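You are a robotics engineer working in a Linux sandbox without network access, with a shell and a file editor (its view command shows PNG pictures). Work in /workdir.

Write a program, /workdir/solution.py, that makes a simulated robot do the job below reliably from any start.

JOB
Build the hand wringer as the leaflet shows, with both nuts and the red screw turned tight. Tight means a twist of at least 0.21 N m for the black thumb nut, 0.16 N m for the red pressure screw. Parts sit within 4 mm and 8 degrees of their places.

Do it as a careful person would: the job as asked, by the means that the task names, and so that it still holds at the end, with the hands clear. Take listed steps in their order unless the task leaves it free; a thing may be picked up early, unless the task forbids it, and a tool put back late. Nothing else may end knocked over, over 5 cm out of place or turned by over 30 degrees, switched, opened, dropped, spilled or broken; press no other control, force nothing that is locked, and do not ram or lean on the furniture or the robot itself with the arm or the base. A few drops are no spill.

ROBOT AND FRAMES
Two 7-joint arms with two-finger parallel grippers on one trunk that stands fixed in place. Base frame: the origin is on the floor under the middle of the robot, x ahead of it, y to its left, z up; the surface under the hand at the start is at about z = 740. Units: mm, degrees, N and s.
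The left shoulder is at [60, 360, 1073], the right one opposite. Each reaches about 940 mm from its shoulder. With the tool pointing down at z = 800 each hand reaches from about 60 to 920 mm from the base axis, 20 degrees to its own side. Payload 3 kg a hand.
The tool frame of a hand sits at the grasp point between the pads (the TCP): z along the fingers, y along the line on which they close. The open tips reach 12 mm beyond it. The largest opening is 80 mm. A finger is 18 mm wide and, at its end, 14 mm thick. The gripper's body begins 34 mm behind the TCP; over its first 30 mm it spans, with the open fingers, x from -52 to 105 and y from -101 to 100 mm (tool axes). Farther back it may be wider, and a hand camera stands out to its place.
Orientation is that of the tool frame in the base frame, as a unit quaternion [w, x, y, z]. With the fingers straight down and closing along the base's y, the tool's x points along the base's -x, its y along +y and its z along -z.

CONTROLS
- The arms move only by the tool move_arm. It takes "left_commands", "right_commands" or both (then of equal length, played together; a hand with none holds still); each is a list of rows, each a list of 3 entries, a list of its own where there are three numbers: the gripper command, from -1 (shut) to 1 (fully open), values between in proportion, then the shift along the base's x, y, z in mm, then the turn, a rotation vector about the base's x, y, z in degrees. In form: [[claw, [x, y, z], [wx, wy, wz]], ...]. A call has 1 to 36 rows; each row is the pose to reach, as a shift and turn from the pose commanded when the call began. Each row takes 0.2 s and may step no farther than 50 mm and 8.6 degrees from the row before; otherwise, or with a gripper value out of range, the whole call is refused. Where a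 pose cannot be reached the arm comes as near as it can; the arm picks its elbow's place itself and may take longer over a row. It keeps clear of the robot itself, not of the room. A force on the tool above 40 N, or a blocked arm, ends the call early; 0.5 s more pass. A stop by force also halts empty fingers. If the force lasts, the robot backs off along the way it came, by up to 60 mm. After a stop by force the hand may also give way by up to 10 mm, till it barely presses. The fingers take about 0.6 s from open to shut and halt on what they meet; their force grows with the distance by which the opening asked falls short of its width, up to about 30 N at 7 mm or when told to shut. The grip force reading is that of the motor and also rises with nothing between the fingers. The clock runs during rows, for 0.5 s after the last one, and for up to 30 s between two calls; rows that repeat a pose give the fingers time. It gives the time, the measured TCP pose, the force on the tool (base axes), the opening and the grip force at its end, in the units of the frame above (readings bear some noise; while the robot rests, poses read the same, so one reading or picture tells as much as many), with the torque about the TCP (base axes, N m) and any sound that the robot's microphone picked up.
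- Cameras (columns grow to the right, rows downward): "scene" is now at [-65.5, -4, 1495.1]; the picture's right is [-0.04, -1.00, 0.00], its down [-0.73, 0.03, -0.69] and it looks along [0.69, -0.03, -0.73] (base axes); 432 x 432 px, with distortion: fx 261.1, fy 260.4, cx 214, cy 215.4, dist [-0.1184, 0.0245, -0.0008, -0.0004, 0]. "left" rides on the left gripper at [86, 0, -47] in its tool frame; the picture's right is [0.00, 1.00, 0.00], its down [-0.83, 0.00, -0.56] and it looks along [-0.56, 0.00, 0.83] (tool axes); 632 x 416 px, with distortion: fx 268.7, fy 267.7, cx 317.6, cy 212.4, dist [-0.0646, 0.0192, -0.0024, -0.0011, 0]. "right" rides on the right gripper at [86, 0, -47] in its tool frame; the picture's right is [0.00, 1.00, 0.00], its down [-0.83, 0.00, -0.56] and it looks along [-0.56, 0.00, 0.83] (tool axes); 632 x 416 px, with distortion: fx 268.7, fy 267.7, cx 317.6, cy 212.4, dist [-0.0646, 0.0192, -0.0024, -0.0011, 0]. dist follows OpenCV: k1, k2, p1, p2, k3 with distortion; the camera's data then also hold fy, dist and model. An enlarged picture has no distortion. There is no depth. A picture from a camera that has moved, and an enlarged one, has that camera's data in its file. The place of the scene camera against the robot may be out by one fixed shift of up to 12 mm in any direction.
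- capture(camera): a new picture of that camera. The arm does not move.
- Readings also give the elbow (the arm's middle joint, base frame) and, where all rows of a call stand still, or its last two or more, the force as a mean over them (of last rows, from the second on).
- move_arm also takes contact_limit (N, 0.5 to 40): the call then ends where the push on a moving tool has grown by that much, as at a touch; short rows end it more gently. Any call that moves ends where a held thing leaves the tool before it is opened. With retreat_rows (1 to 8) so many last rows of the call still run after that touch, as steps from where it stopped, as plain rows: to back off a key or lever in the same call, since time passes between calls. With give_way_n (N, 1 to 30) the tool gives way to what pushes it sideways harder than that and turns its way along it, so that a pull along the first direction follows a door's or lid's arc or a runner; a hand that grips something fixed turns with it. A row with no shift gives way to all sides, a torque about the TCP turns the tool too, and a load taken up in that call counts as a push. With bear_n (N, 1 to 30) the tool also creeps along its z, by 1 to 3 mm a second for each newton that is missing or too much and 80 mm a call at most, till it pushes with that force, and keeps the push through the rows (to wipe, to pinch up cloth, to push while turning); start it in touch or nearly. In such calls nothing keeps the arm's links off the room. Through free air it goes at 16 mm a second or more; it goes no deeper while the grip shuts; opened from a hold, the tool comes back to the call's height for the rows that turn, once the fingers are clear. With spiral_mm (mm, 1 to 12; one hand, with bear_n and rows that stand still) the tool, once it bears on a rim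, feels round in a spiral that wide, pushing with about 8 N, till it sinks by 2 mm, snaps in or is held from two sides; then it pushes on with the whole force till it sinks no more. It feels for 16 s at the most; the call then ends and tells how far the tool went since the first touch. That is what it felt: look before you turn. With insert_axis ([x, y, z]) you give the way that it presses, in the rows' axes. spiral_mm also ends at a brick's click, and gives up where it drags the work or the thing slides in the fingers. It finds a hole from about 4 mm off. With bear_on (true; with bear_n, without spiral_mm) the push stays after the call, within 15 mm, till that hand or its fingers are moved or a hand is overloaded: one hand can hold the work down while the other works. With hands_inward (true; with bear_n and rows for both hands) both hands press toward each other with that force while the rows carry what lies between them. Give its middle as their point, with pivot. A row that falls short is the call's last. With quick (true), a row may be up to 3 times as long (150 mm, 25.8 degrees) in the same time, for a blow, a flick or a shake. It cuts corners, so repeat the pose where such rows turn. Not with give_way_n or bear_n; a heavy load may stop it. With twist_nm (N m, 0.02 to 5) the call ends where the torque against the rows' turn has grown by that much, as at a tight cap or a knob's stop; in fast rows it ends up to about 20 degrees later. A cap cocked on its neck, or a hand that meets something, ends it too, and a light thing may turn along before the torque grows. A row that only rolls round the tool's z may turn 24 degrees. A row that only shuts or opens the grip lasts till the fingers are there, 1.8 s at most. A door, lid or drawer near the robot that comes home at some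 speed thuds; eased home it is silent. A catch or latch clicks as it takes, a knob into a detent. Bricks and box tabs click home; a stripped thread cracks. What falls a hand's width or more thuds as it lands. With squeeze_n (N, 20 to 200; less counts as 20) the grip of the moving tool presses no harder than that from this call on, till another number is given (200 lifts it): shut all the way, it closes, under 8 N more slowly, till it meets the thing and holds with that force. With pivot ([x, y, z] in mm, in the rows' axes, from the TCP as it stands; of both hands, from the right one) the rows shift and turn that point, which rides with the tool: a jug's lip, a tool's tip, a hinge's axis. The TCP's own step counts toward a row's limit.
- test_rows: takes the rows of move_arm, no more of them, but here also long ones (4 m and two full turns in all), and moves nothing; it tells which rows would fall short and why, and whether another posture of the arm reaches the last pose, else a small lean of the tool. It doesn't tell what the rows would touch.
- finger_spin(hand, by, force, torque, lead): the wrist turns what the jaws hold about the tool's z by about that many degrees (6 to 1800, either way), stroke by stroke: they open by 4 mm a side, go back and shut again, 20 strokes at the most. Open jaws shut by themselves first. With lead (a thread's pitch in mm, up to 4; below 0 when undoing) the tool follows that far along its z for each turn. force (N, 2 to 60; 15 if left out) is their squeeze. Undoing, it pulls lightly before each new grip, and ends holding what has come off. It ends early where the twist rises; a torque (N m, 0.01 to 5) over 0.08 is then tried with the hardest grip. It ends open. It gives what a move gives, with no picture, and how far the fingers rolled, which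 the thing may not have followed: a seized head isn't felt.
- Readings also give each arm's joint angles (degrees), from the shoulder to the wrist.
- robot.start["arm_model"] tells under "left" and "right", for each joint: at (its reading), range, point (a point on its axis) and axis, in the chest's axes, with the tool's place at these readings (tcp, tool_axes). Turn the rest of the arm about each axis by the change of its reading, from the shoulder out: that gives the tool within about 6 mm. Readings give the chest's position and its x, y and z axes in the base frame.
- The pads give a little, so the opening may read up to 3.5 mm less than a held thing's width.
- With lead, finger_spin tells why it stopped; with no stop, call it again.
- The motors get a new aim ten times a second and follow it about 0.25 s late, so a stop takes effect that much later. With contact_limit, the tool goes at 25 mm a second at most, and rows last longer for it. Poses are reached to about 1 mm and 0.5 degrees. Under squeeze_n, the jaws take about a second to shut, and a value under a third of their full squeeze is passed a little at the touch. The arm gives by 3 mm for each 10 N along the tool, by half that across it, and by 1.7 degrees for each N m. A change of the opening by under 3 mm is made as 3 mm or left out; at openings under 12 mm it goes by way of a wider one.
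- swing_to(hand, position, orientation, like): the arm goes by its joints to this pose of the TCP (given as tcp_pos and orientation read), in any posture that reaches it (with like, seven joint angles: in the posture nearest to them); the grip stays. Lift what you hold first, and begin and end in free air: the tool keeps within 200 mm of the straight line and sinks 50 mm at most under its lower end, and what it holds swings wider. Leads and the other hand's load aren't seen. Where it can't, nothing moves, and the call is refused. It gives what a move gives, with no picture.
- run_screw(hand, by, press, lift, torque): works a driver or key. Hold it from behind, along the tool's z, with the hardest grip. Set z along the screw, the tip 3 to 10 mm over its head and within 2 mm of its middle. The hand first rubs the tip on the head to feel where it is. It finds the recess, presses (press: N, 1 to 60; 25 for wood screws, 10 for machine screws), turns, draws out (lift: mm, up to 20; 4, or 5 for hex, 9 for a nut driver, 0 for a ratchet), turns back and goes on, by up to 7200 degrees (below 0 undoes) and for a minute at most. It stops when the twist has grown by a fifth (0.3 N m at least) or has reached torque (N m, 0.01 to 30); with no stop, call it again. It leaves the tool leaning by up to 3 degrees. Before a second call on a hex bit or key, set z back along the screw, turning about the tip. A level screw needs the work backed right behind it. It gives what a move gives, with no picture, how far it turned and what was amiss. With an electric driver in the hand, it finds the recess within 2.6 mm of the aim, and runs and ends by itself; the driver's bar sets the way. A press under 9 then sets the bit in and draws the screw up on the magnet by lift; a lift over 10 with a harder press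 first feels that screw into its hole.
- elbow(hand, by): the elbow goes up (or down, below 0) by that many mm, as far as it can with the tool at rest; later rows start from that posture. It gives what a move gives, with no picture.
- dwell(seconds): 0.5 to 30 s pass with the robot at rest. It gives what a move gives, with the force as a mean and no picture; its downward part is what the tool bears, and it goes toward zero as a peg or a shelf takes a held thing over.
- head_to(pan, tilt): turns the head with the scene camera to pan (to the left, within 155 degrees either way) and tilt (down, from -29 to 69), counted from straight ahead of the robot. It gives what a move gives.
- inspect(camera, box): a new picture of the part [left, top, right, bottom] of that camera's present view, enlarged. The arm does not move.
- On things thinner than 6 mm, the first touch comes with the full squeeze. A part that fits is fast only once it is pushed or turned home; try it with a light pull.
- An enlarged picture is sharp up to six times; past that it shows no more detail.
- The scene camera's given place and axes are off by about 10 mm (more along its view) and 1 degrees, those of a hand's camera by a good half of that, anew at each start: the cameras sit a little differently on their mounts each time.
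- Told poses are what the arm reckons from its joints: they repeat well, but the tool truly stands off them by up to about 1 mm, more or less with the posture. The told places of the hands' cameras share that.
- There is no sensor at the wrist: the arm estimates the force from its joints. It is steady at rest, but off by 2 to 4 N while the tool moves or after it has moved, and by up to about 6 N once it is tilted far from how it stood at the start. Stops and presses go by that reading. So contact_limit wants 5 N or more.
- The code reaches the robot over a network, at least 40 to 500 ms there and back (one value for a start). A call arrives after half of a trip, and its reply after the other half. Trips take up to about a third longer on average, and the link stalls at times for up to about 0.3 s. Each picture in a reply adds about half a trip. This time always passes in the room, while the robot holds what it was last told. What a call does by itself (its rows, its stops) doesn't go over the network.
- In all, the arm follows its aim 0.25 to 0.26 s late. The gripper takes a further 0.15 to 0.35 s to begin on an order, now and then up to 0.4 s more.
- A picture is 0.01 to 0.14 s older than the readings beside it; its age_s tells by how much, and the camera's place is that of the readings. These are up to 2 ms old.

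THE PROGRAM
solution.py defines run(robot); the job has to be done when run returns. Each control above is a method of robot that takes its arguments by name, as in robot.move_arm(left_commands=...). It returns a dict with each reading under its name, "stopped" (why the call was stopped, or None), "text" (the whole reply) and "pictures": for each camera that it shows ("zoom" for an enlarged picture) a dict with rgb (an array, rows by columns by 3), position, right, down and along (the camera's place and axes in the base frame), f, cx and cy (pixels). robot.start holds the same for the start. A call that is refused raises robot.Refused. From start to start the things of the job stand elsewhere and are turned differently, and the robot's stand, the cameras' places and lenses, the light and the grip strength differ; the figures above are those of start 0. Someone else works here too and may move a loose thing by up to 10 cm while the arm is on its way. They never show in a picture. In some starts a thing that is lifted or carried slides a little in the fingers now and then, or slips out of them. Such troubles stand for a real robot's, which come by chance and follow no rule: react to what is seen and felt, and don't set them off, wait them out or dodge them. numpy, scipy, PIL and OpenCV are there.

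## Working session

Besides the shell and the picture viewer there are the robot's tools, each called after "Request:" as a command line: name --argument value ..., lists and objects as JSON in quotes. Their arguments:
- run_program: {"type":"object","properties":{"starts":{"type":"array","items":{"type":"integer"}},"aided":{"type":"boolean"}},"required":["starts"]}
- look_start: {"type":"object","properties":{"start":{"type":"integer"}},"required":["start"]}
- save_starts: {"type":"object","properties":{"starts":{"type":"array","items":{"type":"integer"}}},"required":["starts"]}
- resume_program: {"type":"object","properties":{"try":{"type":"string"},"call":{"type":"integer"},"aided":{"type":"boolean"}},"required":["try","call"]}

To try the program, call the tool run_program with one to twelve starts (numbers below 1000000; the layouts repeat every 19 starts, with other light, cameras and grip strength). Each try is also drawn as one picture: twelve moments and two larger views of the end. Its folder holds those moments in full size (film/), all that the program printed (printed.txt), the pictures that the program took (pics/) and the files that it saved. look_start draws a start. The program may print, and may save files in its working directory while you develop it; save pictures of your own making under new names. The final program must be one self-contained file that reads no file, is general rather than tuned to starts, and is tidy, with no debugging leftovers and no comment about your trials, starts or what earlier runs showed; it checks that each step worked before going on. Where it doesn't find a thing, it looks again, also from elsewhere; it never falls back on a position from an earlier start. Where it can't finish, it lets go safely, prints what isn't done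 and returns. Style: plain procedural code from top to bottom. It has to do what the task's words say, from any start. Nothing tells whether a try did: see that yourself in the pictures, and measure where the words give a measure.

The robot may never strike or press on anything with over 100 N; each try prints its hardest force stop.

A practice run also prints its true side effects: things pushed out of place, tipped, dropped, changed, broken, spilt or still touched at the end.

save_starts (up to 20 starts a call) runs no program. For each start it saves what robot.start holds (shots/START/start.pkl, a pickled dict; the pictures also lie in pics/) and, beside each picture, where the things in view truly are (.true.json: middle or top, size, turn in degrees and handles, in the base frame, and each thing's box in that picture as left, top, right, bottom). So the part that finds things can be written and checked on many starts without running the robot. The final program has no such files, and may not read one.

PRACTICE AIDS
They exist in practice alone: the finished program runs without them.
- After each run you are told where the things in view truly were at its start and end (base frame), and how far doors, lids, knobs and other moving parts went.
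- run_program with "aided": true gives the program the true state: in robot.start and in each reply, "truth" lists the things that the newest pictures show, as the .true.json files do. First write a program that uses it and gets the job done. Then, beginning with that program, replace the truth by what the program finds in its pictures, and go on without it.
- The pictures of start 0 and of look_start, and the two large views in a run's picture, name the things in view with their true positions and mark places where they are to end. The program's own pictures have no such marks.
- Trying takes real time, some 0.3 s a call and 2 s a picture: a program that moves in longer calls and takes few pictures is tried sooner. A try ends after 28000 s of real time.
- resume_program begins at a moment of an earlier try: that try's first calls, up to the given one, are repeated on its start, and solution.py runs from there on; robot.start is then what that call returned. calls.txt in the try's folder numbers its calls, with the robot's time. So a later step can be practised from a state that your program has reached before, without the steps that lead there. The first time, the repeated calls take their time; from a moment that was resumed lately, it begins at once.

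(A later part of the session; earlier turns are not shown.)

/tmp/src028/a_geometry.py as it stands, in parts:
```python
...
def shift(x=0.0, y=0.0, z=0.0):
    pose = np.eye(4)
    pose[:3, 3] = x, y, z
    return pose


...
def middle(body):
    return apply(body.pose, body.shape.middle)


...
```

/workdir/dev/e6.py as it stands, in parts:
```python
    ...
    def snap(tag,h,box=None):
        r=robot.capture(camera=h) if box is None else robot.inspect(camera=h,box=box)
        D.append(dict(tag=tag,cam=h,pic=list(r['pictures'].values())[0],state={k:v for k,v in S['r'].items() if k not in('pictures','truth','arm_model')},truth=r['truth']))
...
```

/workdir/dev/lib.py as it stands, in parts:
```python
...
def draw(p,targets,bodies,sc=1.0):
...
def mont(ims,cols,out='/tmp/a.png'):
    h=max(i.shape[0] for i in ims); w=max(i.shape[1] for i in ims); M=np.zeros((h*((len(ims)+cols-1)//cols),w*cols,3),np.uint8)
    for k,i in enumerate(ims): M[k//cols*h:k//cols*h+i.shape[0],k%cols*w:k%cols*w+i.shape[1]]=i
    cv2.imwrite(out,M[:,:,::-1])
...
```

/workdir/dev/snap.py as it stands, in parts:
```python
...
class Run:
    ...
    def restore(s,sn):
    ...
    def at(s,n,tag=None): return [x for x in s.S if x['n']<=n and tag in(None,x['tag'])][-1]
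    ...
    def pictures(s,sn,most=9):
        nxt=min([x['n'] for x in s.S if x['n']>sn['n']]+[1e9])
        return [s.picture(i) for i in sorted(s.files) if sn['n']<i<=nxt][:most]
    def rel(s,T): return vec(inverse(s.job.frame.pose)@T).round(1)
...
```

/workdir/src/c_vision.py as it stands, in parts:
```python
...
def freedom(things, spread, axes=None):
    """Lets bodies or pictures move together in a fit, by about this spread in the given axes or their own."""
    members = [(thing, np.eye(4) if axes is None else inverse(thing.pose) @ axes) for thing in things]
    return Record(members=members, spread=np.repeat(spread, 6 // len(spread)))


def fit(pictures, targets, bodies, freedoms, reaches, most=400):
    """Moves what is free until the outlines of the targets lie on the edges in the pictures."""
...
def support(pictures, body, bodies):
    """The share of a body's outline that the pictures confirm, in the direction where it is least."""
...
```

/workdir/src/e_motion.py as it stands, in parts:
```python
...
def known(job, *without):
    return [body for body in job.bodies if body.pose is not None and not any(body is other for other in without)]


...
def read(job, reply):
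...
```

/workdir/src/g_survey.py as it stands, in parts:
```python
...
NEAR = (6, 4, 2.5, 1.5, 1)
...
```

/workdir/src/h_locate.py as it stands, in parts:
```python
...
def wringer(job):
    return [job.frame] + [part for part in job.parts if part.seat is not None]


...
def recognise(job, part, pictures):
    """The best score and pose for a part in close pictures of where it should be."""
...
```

View /tmp/a.png

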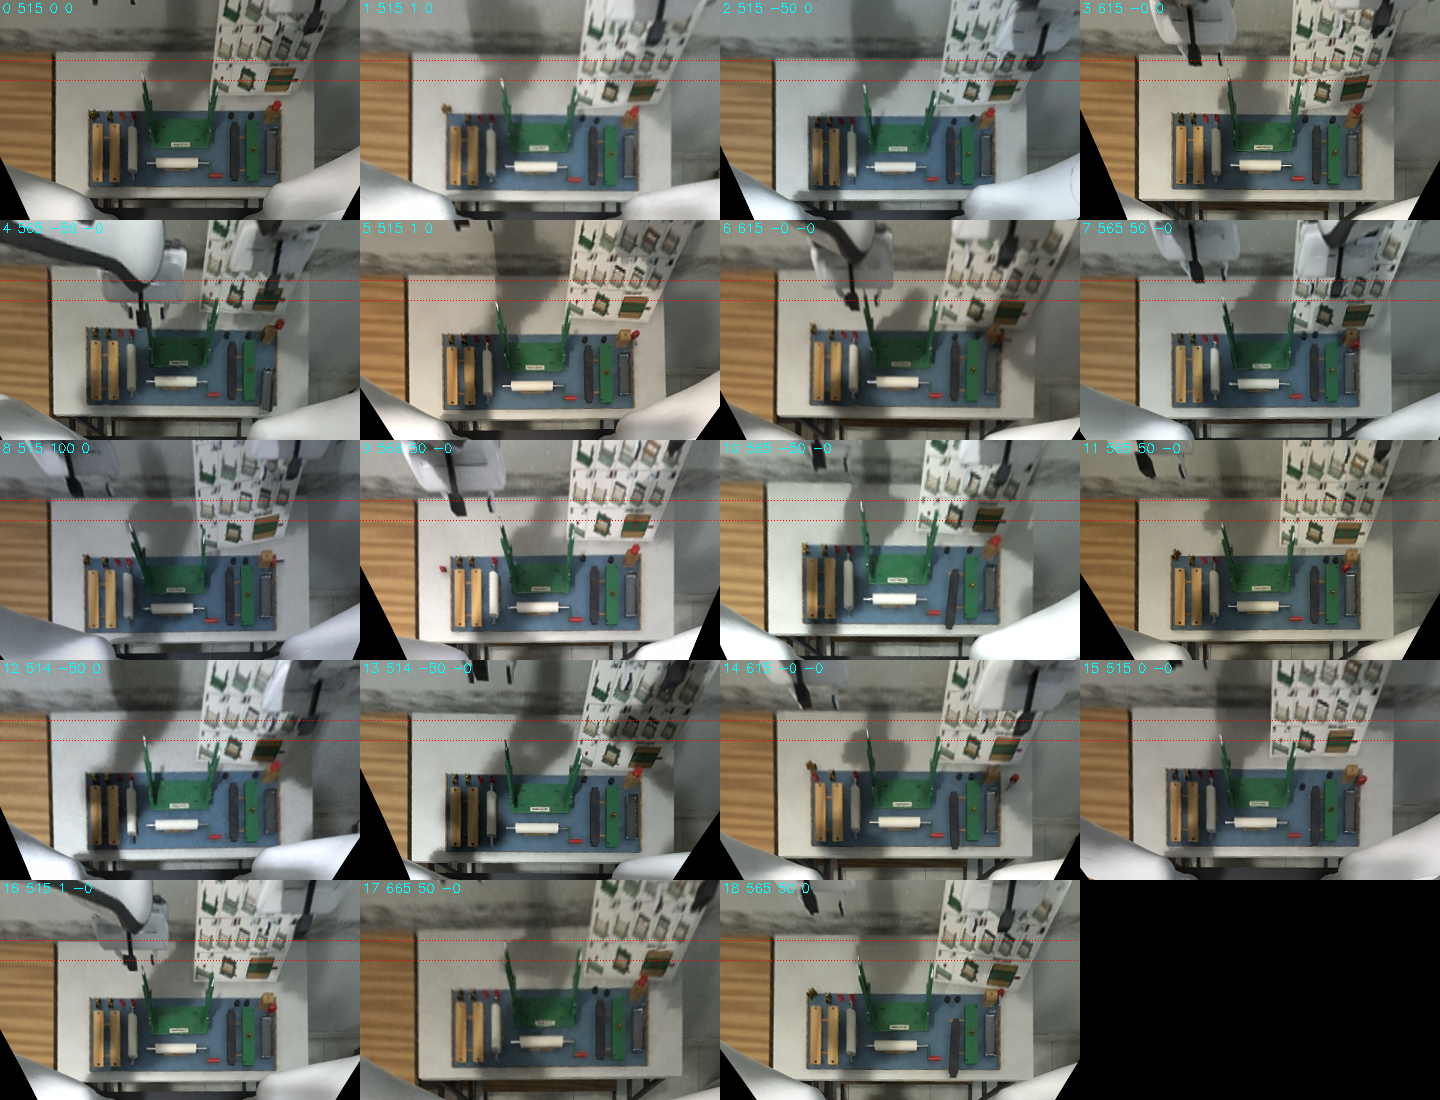

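```bash
cd /workdir && dev/F 029_start302 | tail -48 | head -30; dev/F 029_start304 | grep -n -B8 -A6 "passed its limit"; dev/F 029_start311 | grep -A22 -B6 -m1 "grasp False"; dev/F 029_start309 | grep -B4 -A8 "look.*False" | head -50
```

```text
 274.2 #135 crank -11.4 frame [665.15 49.8 -0.04]
 287.6 #140 look apron board True [-94.9 396.8 6.2 -0.1 -0. 90.] 0.95 1.2
 287.6 #140 plan apron board left 1.0 w 49.7 63.7 pick [-94.9 396.8 20.2 -0. -0.1 0.] put [62. 0. 99. -0. -0. -90.] 0.2
 299.7 #145 grasp True 49.5 [-95.3 396.8 6.2 0. -0.1 -90.] 0.88
 315.9 #152 measure True [62.2 0.3 134. 1.1 -0.3 180.] in [0.1 0.7 16.3 0.6 0.3 90.1] 0.89 0.3
 319.2 #155 measure True [62.5 0.7 106.3 -0.5 -0.2 179.4] in [0.4 0.3 16.3 0.6 0.4 90.3] 0.9 0.3
 321.2 #158 measure True [61.9 0.1 105.8 -0.1 -0.4 -179.9] in [1.2 0.9 16.1 0.5 0.4 90.3] 0.9 0.3
 324.6 #161 measure True [62.4 -0.6 84.3 -0.1 -0.4 -179.8] in [1.2 0.4 15.8 0.5 0.3 90.2] 0.91 0.3
 324.6 #161 insert True 49.5
 338.4 #169 look apron board True [61.5 -1.4 84.6 -0. 0.7 0.4] 0.85 1.4
 338.4 #169 DONE apron board [1.5 0.8]
 348.2 #174 look apron board True [-94.8 312.9 9.6 -0.4 -0.4 -90.] 0.74 1.3
 348.2 #174 plan apron board left 0.6 w 49.7 63.7 pick [-94.8 313. 21.1 -0.5 0. -0.] put [-62. 0. 96.5 -0. -0. -90.] 0.2
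 353.6 #176 grasp False 64.0 [-94.8 312.9 9.6 -0.4 -0.4 -90.] 0.39
 362.5 #181 look apron board True [-94.8 313.4 9.6 -0.3 -0.1 -90.] 0.86 1.3
 362.5 #181 plan apron board left 0.6 w 49.7 63.7 pick [-94.8 313.4 21. -0.2 0.1 -0.] put [-62. 0. 96.5 -0. -0. -90.] 0.2
 370.4 #185 grasp False 64.0 [-94.8 313.4 9.6 -0.3 -0.1 -90.] 0.54
 380.4 #191 look apron board True [-94.7 313.5 9.5 -0.2 -0. -90.] 0.88 1.3
 380.4 #191 plan apron board left 0.6 w 49.7 63.7 pick [-94.7 313.5 21. -0.1 0.1 -0.] put [-62. 0. 96.5 -0. -0. -90.] 0.2
 388.4 #195 grasp False 64.0 [-94.7 313.5 9.5 -0.2 -0. -90.] 0.59
 398.6 #201 look apron board True [-94.7 313.5 9.6 0. 0.2 -90.] 0.95 1.4
 398.6 #201 plan apron board left 0.6 w 49.7 63.7 pick [-94.7 313.4 21.1 0.1 0.1 -0.] put [-62. 0. 96.5 -0. -0. -90.] 0.2
 407.8 #206 grasp False 64.0 [-94.7 313.5 9.6 0. 0.2 -90.] 0.53
 417.9 #212 look apron board True [-94.8 313.6 9.5 -0.1 0.1 -90.] 0.92 1.3
 417.9 #212 plan apron board left 0.6 w 49.7 63.7 pick [-94.7 313.6 21. 0. 0.1 -0.] put [-62. 0. 96.5 -0. -0. -90.] 0.2
 426.1 #216 grasp False 64.0 [-94.8 313.6 9.5 -0.1 0.1 -90.] 0.45
 436.2 #222 look apron board True [-94.7 313.6 9.6 0.1 0.3 -90.] 0.95 1.3
 436.2 #222 plan apron board left 0.6 w 49.7 63.7 pick [-94.7 313.5 21.1 0.2 0.1 -0.] put [-62. 0. 96.5 -0. -0. -90.] 0.2
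 445.4 #227 grasp False 64.0 [-94.7 313.6 9.6 0.1 0.3 -90.] 0.44
 455.3 #233 look apron board True [-94.7 313.5 9.5 0. 0.3 -90.1] 0.95 1.2
49- 414.5 #193 measure True [-62.7 -0.4 106.6 -0.1 0. -179.9] in [0.7 30.8 13.7 -0.2 0.2 89.9] 0.78 0.3
50- 416.8 #196 measure True [-61.4 0.4 105. 0.1 0.1 179.6] in [0.6 31. 14.2 -0.2 0.3 89.9] 0.94 0.3
51- 421.5 #200 measure True [-62.2 -0.4 84.1 -0. -0.2 -179.9] in [0.5 30.7 14.4 -0.3 0.3 89.9] 0.75 0.3
52- 421.5 #200 insert True 49.4
53- 435.3 #207 look apron board True [-62.8 -0.5 84.6 -0. 0.4 0.1] 0.87 1.4
54- 435.3 #207 DONE apron board [1. 0.4]
55- 446.5 #213 look plain roller True [-89.5 225. 21.3 0.1 0. 89.9] 0.87 1.2
56- 446.5 #213 plan plain roller left 5.1 w 42 56 pick [-119.5 224.6 24.3 0.1 -15.7 179.2] put [0.5 -30. 122.8 -7.8 7.8 -89.8] 0.3
57: 460.5 #218 move_arm left [395.8, 225.2, 772.8] F [1.0, -1.4, 1.9] o 41.6 r1 force on the tool passed its limit at 40 N (the readings are from after the stop)
58- 460.5 #218 grasp True 41.6 [-88.4 225.4 21.3 0.1 0. 90.] 0.97
59- 470.7 #223 measure True [3.8 -1.1 244.3 0.3 0.7 -179.9] in [3.4 29.3 3.6 -7.6 -8.2 89.7] 0.53 1.6
60- 475.8 #226 measure True [-2.2 0.3 210. -0.2 0.6 179.9] in [1. 29.2 6.1 -7.9 -7.8 90.] 0.51 1.7
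61- 479.8 #229 measure True [-2.5 0.1 213.9 0.4 -0.1 -179.9] in [-0.7 29. 5. -8. -8. 89.6] 0.52 0.3
62- 482.1 #232 measure True [0. -0.2 213.3 0.4 -0. -179.8] in [-0.8 28.9 4.8 -8. -8. 89.5] 0.52 1.4
63- 492.3 #237 measure True [-0.1 0.8 138.6 -0.3 -0.4 179.6] in [-0.9 30.2 4.1 -7.8 -8.1 89.7] 0.51 1.4
1642.8 #769 measure True [2.4 -1.1 222.7 0.3 -0.2 165.2] in [2.6 0.6 58.2 0.4 -27.4 -0.1] 0.77 1.5
1645.6 #772 measure True [1.9 -1.1 223.9 0.4 -0.2 165.2] in [2.9 0.9 58.3 0.4 -27.5 -0.1] 0.77 1.4
1650.8 #773 move_arm right [565.1, 48.9, 997.7] F [4.6, 3.7, -0.5] o 38.8 r12 touch
1650.8 #775 measure True [2.5 -1.1 191.4 -0.2 -0.2 165.1] in [2.3 0.5 58.8 0.5 -27.3 0.] 0.6 1.4
1650.8 #775 insert True 38.8
1665.9 #783 look pressure screw True [1.8 -1. 190.7 0. 0. 139.] 0.81 3.5
1676.0 #787 grasp False 52.8 [1.8 -1. 190.7 0.1 -0. 169.] 0.19
1686.9 #794 look pressure screw True [1.7 -0.9 190.7 0. 0. 19.] 0.81 3.2
1696.5 #798 grasp False 52.8 [1.7 -0.9 190.7 0.1 -0. 169.] 0.2
1707.2 #805 look pressure screw True [1.6 -2.1 190.9 -0. 0. -161.1] 0.8 3.2
1716.9 #809 grasp False 52.8 [1.6 -2.1 190.9 0.1 -0. 168.9] 0.21
1727.7 #816 look pressure screw True [1.8 -0.8 190.9 0. 0. 19.3] 0.8 3.3
1737.4 #820 grasp False 52.8 [1.8 -0.8 190.9 0.1 -0. 169.3] 0.18
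1748.0 #827 look pressure screw True [1.7 -0.8 190.8 -0. 0. -161.1] 0.79 3.1
1757.7 #831 grasp False 52.8 [1.7 -0.8 190.8 0.1 -0. 168.9] 0.2
1768.4 #838 look pressure screw True [1.9 -0.3 190.6 -0. 0. -161.4] 0.8 3.2
1778.1 #842 grasp False 52.8 [1.9 -0.3 190.6 0.1 -0. 168.6] 0.2
1788.8 #849 look pressure screw True [1.9 0.1 190.5 -0. 0. -161.4] 0.81 3.7
1805.4 #855 grasp True 38.5 [-1.9 2.1 190.5 0.1 -0. 167.1] 0.23
1849.2 #856 finger_spin right [565.5, 48.6, 996.0] F [1.8, 0.1, 0.9] o 58.8 720.0 
1870.2 #870 borne 0.15 0.0 -118.7 996.3
1884.6 #882 borne 0.08 -0.03 -118.2 994.5
1937.3 #883 finger_spin right [565.0, 49.0, 991.7] F [0.9, 2.0, -0.6] o 59.1 645.0 the twist at the wrist rose to the torque asked for
1945.5 #889 borne 0.24 -0.08 -118.2 993.3
1948.4 #891 tighten True
1958.7 #898 look pressure screw True [1.9 -0.2 182.8 0. 0. 145.6] 0.79 3.2
1958.7 #898 DONE pressure screw [1.9 0.]
1968.7 #902 end cpu 318.562132207
 261.4 #134 look crank roller True [0.6 -0.2 77.5 -0.2 1.4 0.] 0.66 3.5
 261.4 #134 DONE crank roller [0.6 0.2]
 271.8 #138 look crank roller True [0.4 0.4 77.9 -0.2 -10.6 0.1] 0.87 1.5
 271.8 #138 crank -10.6 frame [514.96 0.71 0.01]
 297.1 #150 look apron board False [-95.6 395.4 -0.3 -0. 0.1 -90.] 0.09 3.8
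 336.4 #169 stock 6.9 [('apron boa', [-95.0, 396.0, 6.0]), ('apron boa', [-96.0, 398.0, -0.0]), ('plain rol', [-90.0, 225.0, 21.0]), ('bearing b', [85.0, 339.0, 1.0]), ('bearing b', [85.0, 399.0, 0.0]), ('red sprin', [85.0, 279.0, 0.0]), ('red sprin', [85.0, 224.0, -0.0]), ('pressure ', [-89.0, -260.0, 5.0]), ('top bar', [-90.0, -342.0, 6.0]), ('thumb nut', [82.0, -247.0, 1.0]), ('thumb nut', [85.0, -340.0, 1.0]), ('pressure ', [35.0, -491.0, 24.0]), ('screw hol', [80.0, -430.0, 0.0])]
 367.8 #178 look apron board False [-95.8 397.5 -0.5 0.3 0.3 89.9] 0.34 3.7
 386.1 #186 survey frame
 404.5 #195 survey frame
 404.5 #195 on frame False
 477.8 #222 look apron board False [-317.5 -284.4 -9.5 0.2 -0.1 -0.2] 0.36 3.9
 523.4 #239 look apron board True [-94.8 314.3 6.5 0.1 -0.1 -90.1] 0.95 1.5
 523.4 #239 on table True
 523.4 #239 plan apron board left 3.4 w 49.7 63.7 pick [-64.8 314.3 20.6 0. -0.2 -0.1] put [62. -30. 99. -0. -0. -90.] 0.3
 539.8 #245 grasp True 49.7 [-96.1 314.8 6.5 0.1 -0.1 -90.] 0.96
 554.5 #251 measure True [61.2 -0.5 133.7 -1. -0.8 -179.6] in [-0.3 29.8 16. 0.2 0.7 89.7] 0.93 0.4
 557.6 #254 measure True [62.8 -0.1 105.8 -0.3 0.4 179.7] in [0.5 30.1 16.5 0.2 1. 89.9] 0.9 0.4
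 559.6 #257 measure True [62.7 0.6 105.9 -0.3 -0.4 179.8] in [0.4 30. 16.6 0.2 0.9 89.8] 0.85 0.4
 561.7 #260 measure True [61.4 -0.3 106.6 -0.6 0.4 -179.7] in [0.3 30. 15.6 0.2 1. 89.9] 0.89 0.4
```

```bash
cd /workdir && cat src/b_models.py; cat dev/hook2.py
```

```text
# ---------------------------------------------------------------- the kit
# The frame's origin lies under its middle on the board, with y along the rollers and the label towards -x.
# Each part is drawn the way it sits in the finished wringer.

TABLE_HEIGHT, BOARD_HEIGHT = 740, 9


def frame_shape():
    solids = [prism(rounded(69.7, 144.7, 12), (4, 10.6), GREEN, 1.6), box((-64, -44), (-45, 45), (10.5, 10.8), WHITE)]
    for end in (1, -1):
        plate = (121.2 * end, 132.8 * end)
        solids += [prism([(-54, 10.6), (54, 10.6), (29.5, 50), (-29.5, 50)], plate, GREEN, 0.8, 'y'),
                   box((-29.4, 29.4), plate, (50, 72), GREEN, 0.8),
                   prism(circle(2.85, 22.3 * end, 127 * end), (195.2, 222), STEEL, 0.8)]
        for side in (1, -1):
            outlines = [[(14.9, 50), (29.6, 50), (29.6, 195.2), (17.5, 195.2), (14.9, 192.2)],
                        [(6.6, 72), (14.9, 72), (14.9, 125.3), (6.6, 121.2)],
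                        [(29.6, 66.5), (79.7, 77.5), (79.7, 84.6), (29.6, 84.6)]]
            solids += [prism(np.multiply(outline, (side, 1)), plate, GREEN, 0.8, 'y') for outline in outlines]
            solids.append(prism(circle(3.7, 62 * side, 127 * end), (84.6, 98.6), STEEL, 1.2))
    return shape(solids)


def board_shape():
    strips = [((-249, 119), (440, 448.5)), ((-249, 119), (-488.5, -480)), ((-150, -30), (242, 250)),
              ((-133, -125), (-45, 75)), *product([(-180, -170), (-20, -10)], [(285, 427), (-374, -234)])]
    rails = [box(xs, ys, (0, 6), WOOD) for xs, ys in strips]
    return shape([box((-250, 120), (-490, 450), (-BOARD_HEIGHT, 0), BLUE)] + rails)


def roller_shape(crank):
    solids = [prism(circle(21), (-98, 98), WHITE, 1, 'y'),
              prism(circle(5.7), (-151 if crank else -137, 137), STEEL, 0, 'y'),
              prism(circle(10), (136.2, 140.8), STEEL, 0.5, 'y'), prism(circle(10), (-140.8, -136.2), STEEL, 0.5, 'y')]
    if crank:
        solids += [prism(np.vstack([circle(8.5), circle(8, 0, -55)]), (-155.5, -150.6), GREEN, 0.3, 'y'),
                   prism(circle(8.8, 0, -55), (-214.6, -155.5), RED, 0.7, 'y')]
    return shape(solids)


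def gutter_shape():
    return shape([prism(rounded(27.6, 104.2, 7), (22.5, 24), STEEL), prism(rounded(27, 103.6, 7), (0, 22.5), MIRROR)])


def apron_shape():
    holes = [prism(circle(5.3, 0, y), (0.5, 8.7), HOLE) for y in (127, -127)]
    return shape([prism(rounded(24.9, 139.7, 6), (0.6, 8.6), WOOD, 0.5)] + holes)


def block_shape():
    ears = [box((12 * a, 20.7 * a), (6.6 * b, 10.9 * b), (0, 20), BRASS, 0.5) for a in (1, -1) for b in (1, -1)]
    return shape([box((-14, 14), (-6.7, 6.7), (0, 20), BRASS, 0.3), prism(circle(6.3), (20, 30), BRASS, 2.4)] + ears)


def spring_shape():
    return shape([prism(circle(10.6), (0.3, 23.7), RED, 0.8), prism(circle(7.6), (0.2, 23.8), HOLE)])


def beam_shape():
    return shape([box((-21, 21), (-120, 120), (0, 13), BLACK, 0.4),
                  box((-13.5, 13.5), (-138, 138), (0, 13), BLACK, 0.4)])


def bar_shape():
    holes = [prism(circle(4.3, 22.3 * end, 127 * end), (-0.1, 16.1), HOLE) for end in (1, -1)]
    holes.append(prism(circle(4.2), (-0.1, 22.1), HOLE))
    return shape([prism(rounded(29.2, 142.5, 6), (0, 16), GREEN, 0.7), prism(circle(12), (16, 22), BRASS, 0.5)] + holes)


def nut_shape():
    return shape([prism(circle(13.7), (4.2, 14.8), BLACK, 0.3), prism(circle(8.4), (0.2, 4.2), BLACK),
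                  prism(circle(3.4), (0.1, 14.9), HOLE)])


def screw_shape():
    lobes = [(7, 13 * np.cos(a), 13 * np.sin(a)) for a in np.radians([0, 60, 120])] + [(17.6, 0, 0)]
    levels = [(47, 2.2), (49.6, 0), (60.4, 0), (63, 2.2)]
    knob = [solid([(x, y, z) for z, cut in levels for end in (1, -1)
                   for x, y in circle(radius - cut, a * end, b * end)], RED)
            for radius, a, b in lobes]
    return shape(knob + [prism(circle(3.6), (0, 47), STEEL, 1)])


def holder_shape():
    return shape([prism(rounded(25, 25, 4), (0, 40), WOOD, 0.5), prism(circle(5.2), (0.1, 40.1), HOLE)])


def leaflet_shape(half_width):
    return shape([prism([(-5, 0), (150, 268), (200, 268), (200, 0)], (-half_width, half_width), ROOM, 0, 'y')])


# ---------------------------------------------------------------- the robot's hand, in its tool frame

def skin(form, spacing):
    """Points spread over the surface of a shape, closer together along its sharp edges."""
    sharp = form.edges[dot(form.edges[:, 6:9], form.edges[:, 9:12]) < 0.5, :3]
    points = [some[np.unique((some / size).round(), axis=0, return_index=True)[1]]
              for some, size in ((np.vstack([form.corners, form.edges[:, :3]]), spacing), (sharp, spacing / 3))]
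    for piece in form.solids:
        spans = zip(piece.corners.min(0), piece.corners.max(0))
        grid = np.array(list(product(*[np.linspace(a, b, int((b - a) / spacing) + 2) for a, b in spans])))
        depth = (grid @ piece.planes[:, :3].T + piece.planes[:, 3]).max(1)
        points.append(grid[(depth < 0.01) & (depth > -spacing / 2)])
    return np.vstack(points)


FINGER = shape([box((-9, 9), (0, 14), (-6, 12), ROBOT),
                solid([*product((-9, 9), (6, 14), [-6]), *product((-10.5, 10.5), (15, 26), (-24, -34))], ROBOT)])
PALM = shape([solid([*product((-18, 18), (-101, 101), [-34]), *product((-21, 21), (-101, 101), [-100])], ROBOT),
              box((-52, -30), (-16, 16), (-80, -45), ROBOT), box((72, 108), (-17, 17), (-84, -46), ROBOT),
              solid([*product([20], (-8, 8), (-88, -102)), *product([80], (-8, 8), (-62, -76))], ROBOT),
              prism(circle(46), (-265, -100), ROBOT), box((-35, 35), (-90, 90), (-140, -105), ROBOT)])
# The forearm is drawn from the wrist joint, with x towards the elbow and y towards the robot's middle.
FOREARM = shape([solid([(x, y, z) for x, z in circle(56) for y in (-55, 130)]
                       + [(x, y, z) for x, z in circle(58, 330) for y in (-60, 65)], ROBOT)])
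# The room round the hand that the forearm's end may take up, whatever the posture.
SWEEP = shape([prism(circle(200), (-265, -150), ROBOT)])
FINGER_SKIN, PALM_SKIN, FOREARM_SKIN, SWEEP_SKIN = skin(FINGER, 4), skin(PALM, 11), skin(FOREARM, 22), skin(SWEEP, 30)


_wrap('support',lambda r,*a:_J.update(sup=round(float(r),2)))
_wrap('find_leaflet',lambda r,job,arm:log('leaflet',r,rel(job.leaflet.pose)))
_wrap('take_stock',lambda r,job,p:log('stock',_J['dt'],[(p.name[:9],None if p.pose is None else rel(p.pose)[:3].round().tolist()) for p in job.parts if p.seat is None]))
_wrap('look_closely',lambda r,job,part:log('look',part.name,r,rel(part.pose),_J['sup'],_J['dt']))
_wrap('plan',lambda r,job,part,*a:log('plan',part.name,*((None,) if r is None else (r.arm.name,round(r.cost,1),'w',r.grip.width,r.grip.opening,'pick',rel(part.pose@r.same@r.grip.pose@DOWN),'put',rel(r.goal@r.grip.pose@DOWN))),_J['dt']))
_wrap('grasp',lambda r,job,part,m:log('grasp',r,m.arm.gap,rel(part.pose),_J['sup']))
_wrap('measure',lambda r,job,arm,h:log('  measure',r,rel(arm.held.pose),'tool in part',vec(inverse(arm.hold)@DOWN).round(1),_J['sup'],_J['dt']))
_wrap('insert',lambda r,job,arm,*a:log('insert',r,arm.gap))
_wrap('put_down',lambda r,*a:log('put down'))
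_wrap('twist_borne',lambda r,job,arm,*a:log('  borne',round(r,2),arm.moment[2],arm.joints[6],arm.tool[2,3]))
_wrap('recognise',lambda r,*a:_J.update(sup=round(float(r[0]),2)))
_wrap('tighten',lambda r,*a:log('tighten',r))
_wrap('install',lambda r,job,part,seat:log('DONE',part.name,np.round(misfit(part,job.frame.pose@seat),1)))
_wrap('survey_frame',lambda r,*a:log('survey frame'))
_wrap('hang_crank',lambda r,job,*a:job.parts[1].seat is not None and log('  crank',rel(job.parts[1].pose)[4],'frame',vec(job.frame.pose)[[0,1,5]]))
def _snap(tag,part=None,arm=None):
    job=_J['job']
    _J.setdefault('snaps',[]).append(dict(tag=tag,n=_J.get('n',0),part=next((k for k,b in enumerate(job.bodies) if b is part),None),arm=arm and arm.name,poses=[b.pose for b in job.bodies],seats=[p.seat for p in job.parts],leaf=job.leaflet.shape.high[1],
        arms=[{k:v for k,v in vars(a).items() if k not in('camera','held','balked')}|dict(held=next((k for k,b in enumerate(job.bodies) if b is a.held),None),balked=list(a.balked)) for a in job.arms],
        cams=[(c.mount,c.gain,c.place) for c in (job.scene,job.arms[0].camera,job.arms[1].camera)]))
def _before(name,fn):
    if name not in globals(): return
    g=globals()[name]
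    def f(*a,**k): fn(*a,**k); return g(*a,**k)
    globals()[name]=f
_before('measure',lambda job,arm,*a:_snap('measure',arm.held,arm))
_before('look_closely',lambda job,part,*a:_snap('look',part))
_before('grasp',lambda job,part,m:_snap('grasp',part,m.arm))
_before('plan_seating',lambda job,part,*a:_snap('plan',part))
_before('look_on_board',lambda job,part,*a:_snap('everywhere',part))
_before('look_on_frame',lambda job,part,*a:_snap('onframe',part))
_before('look_on_table',lambda job,part,*a:_snap('ontable',part))
_wrap('look_on_frame',lambda r,job,part:log('on frame',r))
_wrap('look_on_table',lambda r,job,part:log('on table',r))
def _save():
    with open(_J.get('dir','.')+'/snaps.pkl','wb') as f: _pk.dump(_J.get('snaps',[]),f)
```

```bash
cd /workdir && cat src/d_search.py; cat dev/lib.py | head -60; cat > dev/q3.py <<'E'
exec(open('/workdir/dev/snap.py').read())
ims=[]
for name,n in (('029_start302',175),('029_start302',192),('029_start311',785),('029_start311',850)):
    r=Run(name); sn=r.at(n,'grasp'); job,part,arm=r.restore(sn)
    p=r.pictures(sn)[0]
    trial = Record(shape=part.shape, pose=part.pose)
    sliding = freedom([trial], (3, 3, 0.02, 0.01, 0.01, 2), shift(*middle(part)))
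    s0=support([p], trial, known(job, part))
    a=draw(p,[trial],known(job,part),1)
    fit([p], [trial], known(job, part), [sliding], NEAR)
    print(name,n,p.n,s0,support([p], trial, known(job, part)),r.rel(part.pose),r.rel(trial.pose))
    b=draw(p,[trial],known(job,part),1)
    ims.append(np.hstack([cv2.resize(x,(632,416)) for x in (a,b)]))
cv2.imwrite('/tmp/a.png',np.vstack(ims)[...,::-1])
E
OMP_NUM_THREADS=1 python3 dev/q3.py
```

```text
# ---------------------------------------------------------------- searching for a thing

CELL = 2.0


def top_view(form, rest):
    """The colours of a shape that lies this way up, seen from above, one pixel to a cell."""
    half = int(norm(form.high - form.low) / 2 / CELL) + 6
    body = Record(shape=form, pose=rest @ shift(*-form.middle))
    image = np.full((2 * half + 1, 2 * half + 1), ROOM, np.uint8)
    for piece in sorted(form.solids, key=lambda s: apply(body.pose, s.corners)[:, 2].max()):
        pixels = (apply(body.pose, piece.corners)[:, :2] / CELL + half) * 16
        cv2.fillConvexPoly(image, cv2.convexHull(pixels.round().astype(np.int32)), int(piece.colour), shift=4)
    return image


def edge_field(image, softness):
    """Two channels that hold the doubled direction of the edges, as long as the edges are strong."""
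    image = image.reshape(*image.shape[:2], -1)
    gy, gx = (ndimage.gaussian_filter(image, (0.7, 0.7, 0), order=order) for order in ((1, 0, 0), (0, 1, 0)))
    strength = dot(gx, gx) + dot(gy, gy) + softness ** 2
    return np.dstack([dot(gx, gx) - dot(gy, gy), 2 * dot(gx, gy)]) / strength[..., None]


def guesses(pictures, form, rest, centre, radius, floor, count):
    """The likeliest poses, with their scores, of a shape that lies this way up on a floor near a centre."""
    view = top_view(form, rest)
    half = len(view) // 2
    lying = rest @ shift(*-form.middle)
    heights = apply(lying, form.corners)[:, 2]
    main = apply(lying, form.solids[0].corners)[:, 2]
    level = floor - heights.min() + 0.3 * main.min() + 0.7 * main.max()
    steps = np.arange(-int(radius / CELL) - half, int(radius / CELL) + half + 1) * CELL
    grid = np.dstack([*np.meshgrid(centre[0] + steps, centre[1] + steps), np.full((len(steps),) * 2, level)])
    shares = np.bincount(view.ravel())[:HOLE]
    colours = np.argsort(-shares)[:2]
    ground, views = np.zeros((len(steps), len(steps), 4), np.float32), np.zeros((len(steps), len(steps), 1), np.float32)
    for picture in pictures:
        pixels = project(picture, grid)
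        zoom = int(np.clip(np.log2(CELL * picture.focal / norm(picture.pose[:3, 3] - grid.mean((0, 1)))), 0, 3))
        rgb = sample(picture.levels[zoom], pixels / 2 ** zoom)
        shown = in_picture(picture, pixels)[..., None]
        ground += shown * np.dstack([likeness(rgb, c) for c in colours] + [edge_field(np.log(rgb + 25), 0.07)])
        views += shown
    ground /= np.maximum(views, 1)
    inside = (view != ROOM).astype(np.float32)
    ring = cv2.dilate(inside, np.ones((11, 11))) - cv2.dilate(inside, np.ones((5, 5)))
    rim = cv2.GaussianBlur(edge_field(inside, 0.2), (0, 0), 0.8)
    weights = shares ** 0.5 / (shares[colours] ** 0.5).sum()
    layers = [((view == c) / max(shares[c], 1) - 0.5 * ring / ring.sum()) * weights[c] for c in colours]
    template = np.dstack(layers + [rim / norm(rim, axis=2).sum()]).astype(np.float32)
    best = np.full((len(steps) - 2 * half,) * 2, -9.0)
    yaws = np.zeros(best.shape)
    for yaw in np.arange(0, 360, 3 if half > 40 else 15):
        turned = cv2.warpAffine(template, cv2.getRotationMatrix2D((half, half), -float(yaw), 1), view.shape)
        turned[..., 2:] = turned[..., 2:] @ turn(2 * yaw * Z)[:2, :2].T
        score = cv2.matchTemplate(ground, turned, cv2.TM_CCORR)
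        yaws[score > best] = yaw
        best = np.maximum(best, score)
    peaks = sorted(np.argwhere(best == ndimage.maximum_filter(best, 13)), key=lambda at: -best[tuple(at)])[:count]
    return [(best[row, column], shift(*grid[row + half, column + half, :2], floor - heights.min())
             @ turn(yaws[row, column] * Z) @ lying) for row, column in peaks]


def probes(body):
    """About a hundred points inside a body, half of them just under its edges."""
    form = body.shape
    chosen = np.arange(0, len(form.edges), len(form.edges) // 100 + 1)
    centres = np.array([piece.corners.mean(0) for piece in form.solids])[form.edge_solid[chosen]]
    return apply(body.pose, centres + (form.edges[chosen, :3] - centres) * np.resize([0.87, 0.4], (len(chosen), 1)))


def gaps(points, body):
    """About how far each point lies outside each solid of a body."""
    planes = body.shape.planes @ inverse(body.pose)
    return np.maximum.reduceat(points @ planes[:, :3].T + planes[:, 3], body.shape.starts, axis=1)


def overlap(body, others, depth=0.0):
    """The share of a body that would lie this deep inside other bodies."""
    points = probes(body)
    inside = np.zeros(len(points), bool)
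    for other in others:
        outside, holes = gaps(points, other), (other.shape.colours == HOLE) & (other.shape is not body.shape)
        inside |= (outside < -depth).any(1) & ~(outside[:, holes] < 2).any(1)
    return inside.mean()


def floats(body, others):
    """Whether a body would touch nothing."""
    points = apply(body.pose, body.shape.edges[::3, :3])
    return min(points[:, 2].min() - TABLE_HEIGHT, *(gaps(points, other).min() for other in others)) > 3


def rating(pictures, part, others, trial):
    """How well the pictures confirm a trial pose of a part, less what speaks against its lying there."""
    doubt = overlap(trial, others, 1.5) + 0.15 * (part.small and floats(trial, others))
    return support(pictures, trial, others) - doubt


def refine(pictures, part, others, pose, reaches, level=False):
    """Fits a part from a first guess, if level then without tilting it; gives a score and the pose."""
    trial = Record(shape=part.shape, pose=pose)
    free = freedom([trial], (3, 3, 3, 0.01, 0.01, 8), shift(*middle(trial))) if level else freedom([trial], part.spread)
    fit(pictures, [trial], others, [free], reaches, 300)
    return rating(pictures, part, others, trial), trial.pose


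def settled(part, pose):
    """The pose tilted to the nearest way up in which the part can lie."""
    ups = [(rest @ same)[2, :3] for rest in part.rests + part.leans for same in part.alike]
    up = pose[:3, :3] @ max(ups, key=pose[2, :3].dot)
    return turn_about(apply(pose, part.shape.middle), swing(up, Z)) @ pose


def best_of(results):
    return max(results, key=lambda result: result[0], default=(0.0, None))


def search(pictures, part, others, centre, radius, floor):
    """The best score and pose for a part near a centre."""
    found = [guess for rest in part.rests + part.leans
             for guess in guesses(pictures, part.shape, rest, centre, radius, floor, 6)]
    trials = [min((Record(shape=part.shape, pose=shift(z=rise) @ pose) for rise in (-BOARD_HEIGHT, 0, 6)),
                  key=lambda trial: overlap(trial, others)) for _, pose in sorted(found, key=lambda guess: -guess[0])]
    trials = [trial for trial in trials if overlap(trial, others) < 0.25][:2 + len(found) // 3]
    return best_of(refine(pictures, part, others, trial.pose, (10, 7, 4, 2.5, 1.5)) for trial in trials)


import sys,glob,json,pickle,time
for f in sorted(glob.glob('/workdir/src/*.py')): exec(compile(open(f).read(),f,'exec'))
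np.set_printoptions(precision=2,suppress=True,linewidth=160)
def pinhole(d):
    d=dict(d)
    if 'dist' in d:
        K=np.array([[d['f'],0,d['cx']],[0,d['fy'],d['cy']],[0,0,1]]); K2=K.copy(); K2[1,1]=d['f']
        d['rgb']=cv2.undistort(d['rgb'],K,np.array(d['dist']),None,K2)
    return d
def loadpic(f):
    c=json.load(open(f[:-4]+'.json')); c['rgb']=cv2.imread(f)[:,:,::-1].copy(); return pinhole(c)
CAMT=np.eye(4); CAMT[:3,:3]=np.array([[0,1,0],[-0.8271,0,-0.562],[-0.562,0,0.8271]]).T; CAMT[:3,3]=86,0,-47
def handb(T,w): return [Record(shape=FINGER,pose=T@turn(a*Z)@shift(y=w/2)) for a in (0,180)]+[Record(shape=PALM,pose=T)]
def mk(d,hand=True,mount=np.eye(4),gain=(1,1,1)):
    p=make_picture(pinhole(d),mount,gain,[])
    if hand: p.robot=handb(p.told@inverse(CAMT),80)
    return p
def draw(p,targets,bodies,sc=1.0):
    im=cv2.resize((255*(p.rgb.clip(0,255)/255)**0.7).astype(np.uint8),None,fx=sc,fy=sc,interpolation=cv2.INTER_CUBIC)
    for b in targets:
        l=outline(p,b,bodies,900)
        if len(l.points)<5: continue
        find_edges(p,l,2); ok=(l.merits*(abs(l.offsets)<2.5*l.noise[:,None])).max(1)>0.3
        for u,o in zip((project(p,l.points)+.5)*sc-.5,ok):
            x,y=int(round(u[0])),int(round(u[1]))
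            if 0<=y<im.shape[0] and 0<=x<im.shape[1]: im[y,x]=(255,255,0) if o else (255,0,255)
    return im
def mont(ims,cols,out='/tmp/a.png'):
    h=max(i.shape[0] for i in ims); w=max(i.shape[1] for i in ims); M=np.zeros((h*((len(ims)+cols-1)//cols),w*cols,3),np.uint8)
    for k,i in enumerate(ims): M[k//cols*h:k//cols*h+i.shape[0],k%cols*w:k%cols*w+i.shape[1]]=i
    cv2.imwrite(out,M[:,:,::-1])
def vec(T): return np.r_[T[:3,3],turn_vector(T)]
029_start302 175 176 0.08076243116725805 0.3870092001412145 [-94.8 312.9   9.6  -0.5  -0.4 -90. ] [-101.8  314.     9.6   -0.5   -0.4  -89.8]
029_start302 192 195 0.09590777555787493 0.5921317799913426 [-94.7 313.5   9.5  -0.2  -0.  -90. ] [-100.2  314.3    9.5   -0.2   -0.   -89.9]
029_start311 785 787 0.10653835073633816 0.6870894558477031 [  1.8  -1.  190.7   0.1   0.  139. ] [ -0.7  -1.1 190.7   0.1   0.  138.7]
029_start311 850 853 0.10418350468216571 0.694817096649733 [   1.9    0.1  190.5   -0.1    0.  -161.4] [  -1.    -1.   190.5   -0.1    0.  -161.4]
```

View /tmp/a.png

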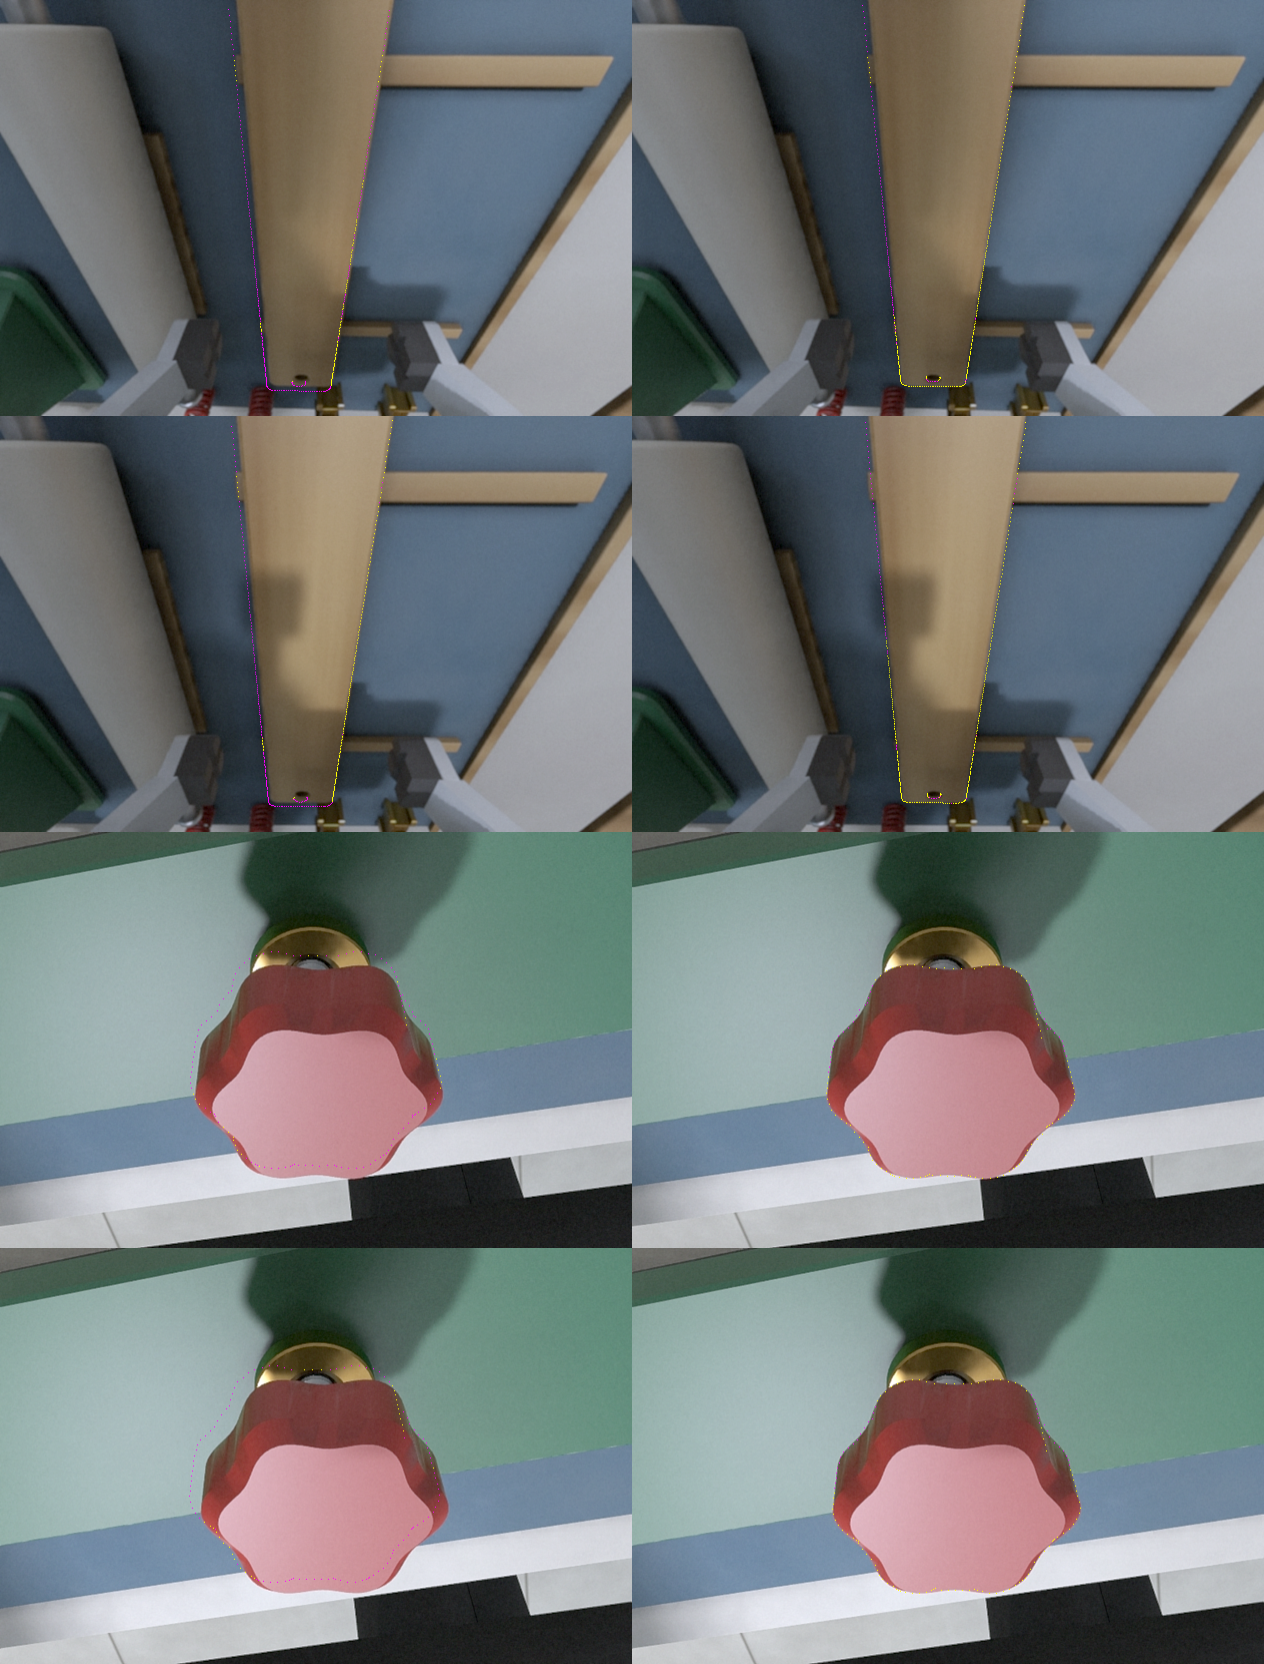

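```bash
cd /workdir && cat src/c_vision.py | sed -n 1,400p | grep -n "def " ; sed -n '/^def freedom/,$p' src/c_vision.py; cat > dev/q4.py <<'E'
exec(open('/workdir/dev/snap.py').read())
ims=[]
r=Run('029_start302')
for n in (137,172,189):
    sn=r.at(n,'look'); job,part,arm=r.restore(sn)
    P=r.pictures(sn)
    print(n,'before',r.rel(part.pose))
    s,pose=recognise(job,part,P); print('raw',s,r.rel(pose))
    for p in P:
        a=p.pose.copy()
        fit([p], wringer(job), known(job), [freedom([p], (0.7, 0.02))], (4, 2.5, 1.5))
        print(p.n,'cam',r.rel(a)[:3],'moved',(p.pose-a)[:3,3])
    s,pose=recognise(job,part,P); print('fit',s,r.rel(pose)); part.pose=pose
    ims+=[cv2.resize(draw(p,[part]+wringer(job),known(job),1),(632,416)) for p in P[:2]]
mont(ims,2)
E
OMP_NUM_THREADS=1 python3 dev/q4.py
```

```text
9:def hue(rgb):
14:def likeness(rgb, colour):
22:def project(picture, points):
27:def in_picture(picture, pixels, border=4):
31:def sample(image, pixels):
35:def outline(picture, body, bodies, most):
64:def find_edges(picture, line, reach):
96:def leverage(line, axes):
102:def freedom(things, spread, axes=None):
108:def fit(pictures, targets, bodies, freedoms, reaches, most=400):
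144:def support(pictures, body, bodies):
159:def camera_pose(data):
165:def make_picture(data, mount, gain, robot):
def freedom(things, spread, axes=None):
    """Lets bodies or pictures move together in a fit, by about this spread in the given axes or their own."""
    members = [(thing, np.eye(4) if axes is None else inverse(thing.pose) @ axes) for thing in things]
    return Record(members=members, spread=np.repeat(spread, 6 // len(spread)))


def fit(pictures, targets, bodies, freedoms, reaches, most=400):
    """Moves what is free until the outlines of the targets lie on the edges in the pictures."""
    stiffness = np.concatenate([free.spread for free in freedoms]) ** -2.0
    total = np.zeros(len(stiffness))
    for reach in reaches:
        lines, rows = [], []
        for picture, body in product(pictures, targets):
            line = outline(picture, body, bodies, most)
            if len(line.points) < 5:
                continue
            find_edges(picture, line, reach)
            block = np.zeros((len(line.points), len(freedoms), 6))
            for k, free in enumerate(freedoms):
                for thing, axes in free.members:
                    if thing is body or thing is picture:
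                        block[:, k] = leverage(line, thing.pose @ axes) * (1 if thing is body else -1)
            lines.append(line)
            rows.append(block.reshape(len(block), -1))
        if not lines:
            break
        rows = np.vstack(rows)
        offsets, merits, weight, noise = (np.concatenate([getattr(line, name) for line in lines])
                                          for name in ('offsets', 'merits', 'weight', 'noise'))
        change = np.zeros(len(total))
        for share in (0.6, 0.6, 0.45, 0.35, 0.25, 0.2, 0.15, 0.15):
            width = np.hypot(noise, share * reach)[:, None]
            belief = merits ** 2 * np.exp(-0.5 * ((offsets - (rows @ change)[:, None]) / width) ** 2)
            belief *= (weight / np.hypot(noise, 0.1 * reach) ** 2 / (belief.sum(1) + 0.15))[:, None]
            change = np.linalg.solve((rows.T * belief.sum(1)) @ rows + np.diag(stiffness),
                                     rows.T @ dot(belief, offsets) - stiffness * total)
        total += change
        for free, part in zip(freedoms, change.reshape(-1, 6)):
            for thing, axes in free.members:
                thing.pose = thing.pose @ axes @ twist(part) @ inverse(axes)


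def support(pictures, body, bodies):
    """The share of a body's outline that the pictures confirm, in the direction where it is least."""
    seen, expected = np.zeros((3, 3)), np.zeros((3, 3))
    for picture in pictures:
        line = outline(picture, body, bodies, 500)
        if len(line.points) >= 5:
            find_edges(picture, line, 2)
            found = (line.merits * (np.abs(line.offsets) < 2.5 * line.noise[:, None])).max(1)
            seen += (line.across.T * line.weight * np.minimum(1, 2 * found)) @ line.across
            expected += (line.across.T * line.weight) @ line.across
    if np.trace(expected) < 2:
        return 0.0
    return linalg.eigvalsh(*(sums + 0.03 * np.trace(sums) * np.eye(3) for sums in (seen, expected)))[0]


def camera_pose(data):
    pose = shift(*data['position'])
    pose[:3, :3] = Rotation.from_matrix(np.column_stack([data['right'], data['down'], data['along']])).as_matrix()
    return pose


def make_picture(data, mount, gain, robot):
    levels = [data['rgb'].astype(np.float32) * np.float32(gain)]
    for _ in range(3):
        levels.append(cv2.pyrDown(levels[-1]))
    return Record(rgb=levels[0], levels=levels, told=camera_pose(data), pose=camera_pose(data) @ mount,
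                  focal=data['f'], centre=np.array([data['cx'], data['cy']]), robot=robot)


137 before [-95.7 395.9   7.6  -0.2  -0.1  89.9]
raw 0.9463638517902369 [-94.9 396.8   6.2  -0.1  -0.   90. ]
138 cam [-120.2  520.6  250.1] moved [0. 0. 0.]
140 cam [-240.3  270.4  201.5] moved [0. 0. 0.]
fit 0.9463638517902369 [-94.9 396.8   6.2  -0.1  -0.   90. ]
172 before [-95.5 313.9   7.6   0.2  -0.3 -90. ]
raw 0.7598086716707548 [-95.3 314.5   6.5  -0.3  -0.4 -90. ]
172 cam [-215.1  266.3  249.9] moved [ 0.61 -0.9   0.31]
174 cam [-64.7 502.3 202.5] moved [-0.04 -1.79  2.94]
fit 0.7446860121294988 [-94.8 312.9   9.6  -0.5  -0.4 -90. ]
189 before [-94.8 313.4   9.6  -0.3  -0.1 -90. ]
raw 0.8519937861312209 [-95.1 314.7   6.7  -0.2  -0.2 -90. ]
188 cam [-222.6  310.5  251.4] moved [ 0.57 -1.17  0.11]
191 cam [ -0.3 480.1 204.6] moved [ 0.37 -1.89  1.95]
fit 0.883033646657473 [-94.7 313.5   9.5  -0.2  -0.  -90. ]
```

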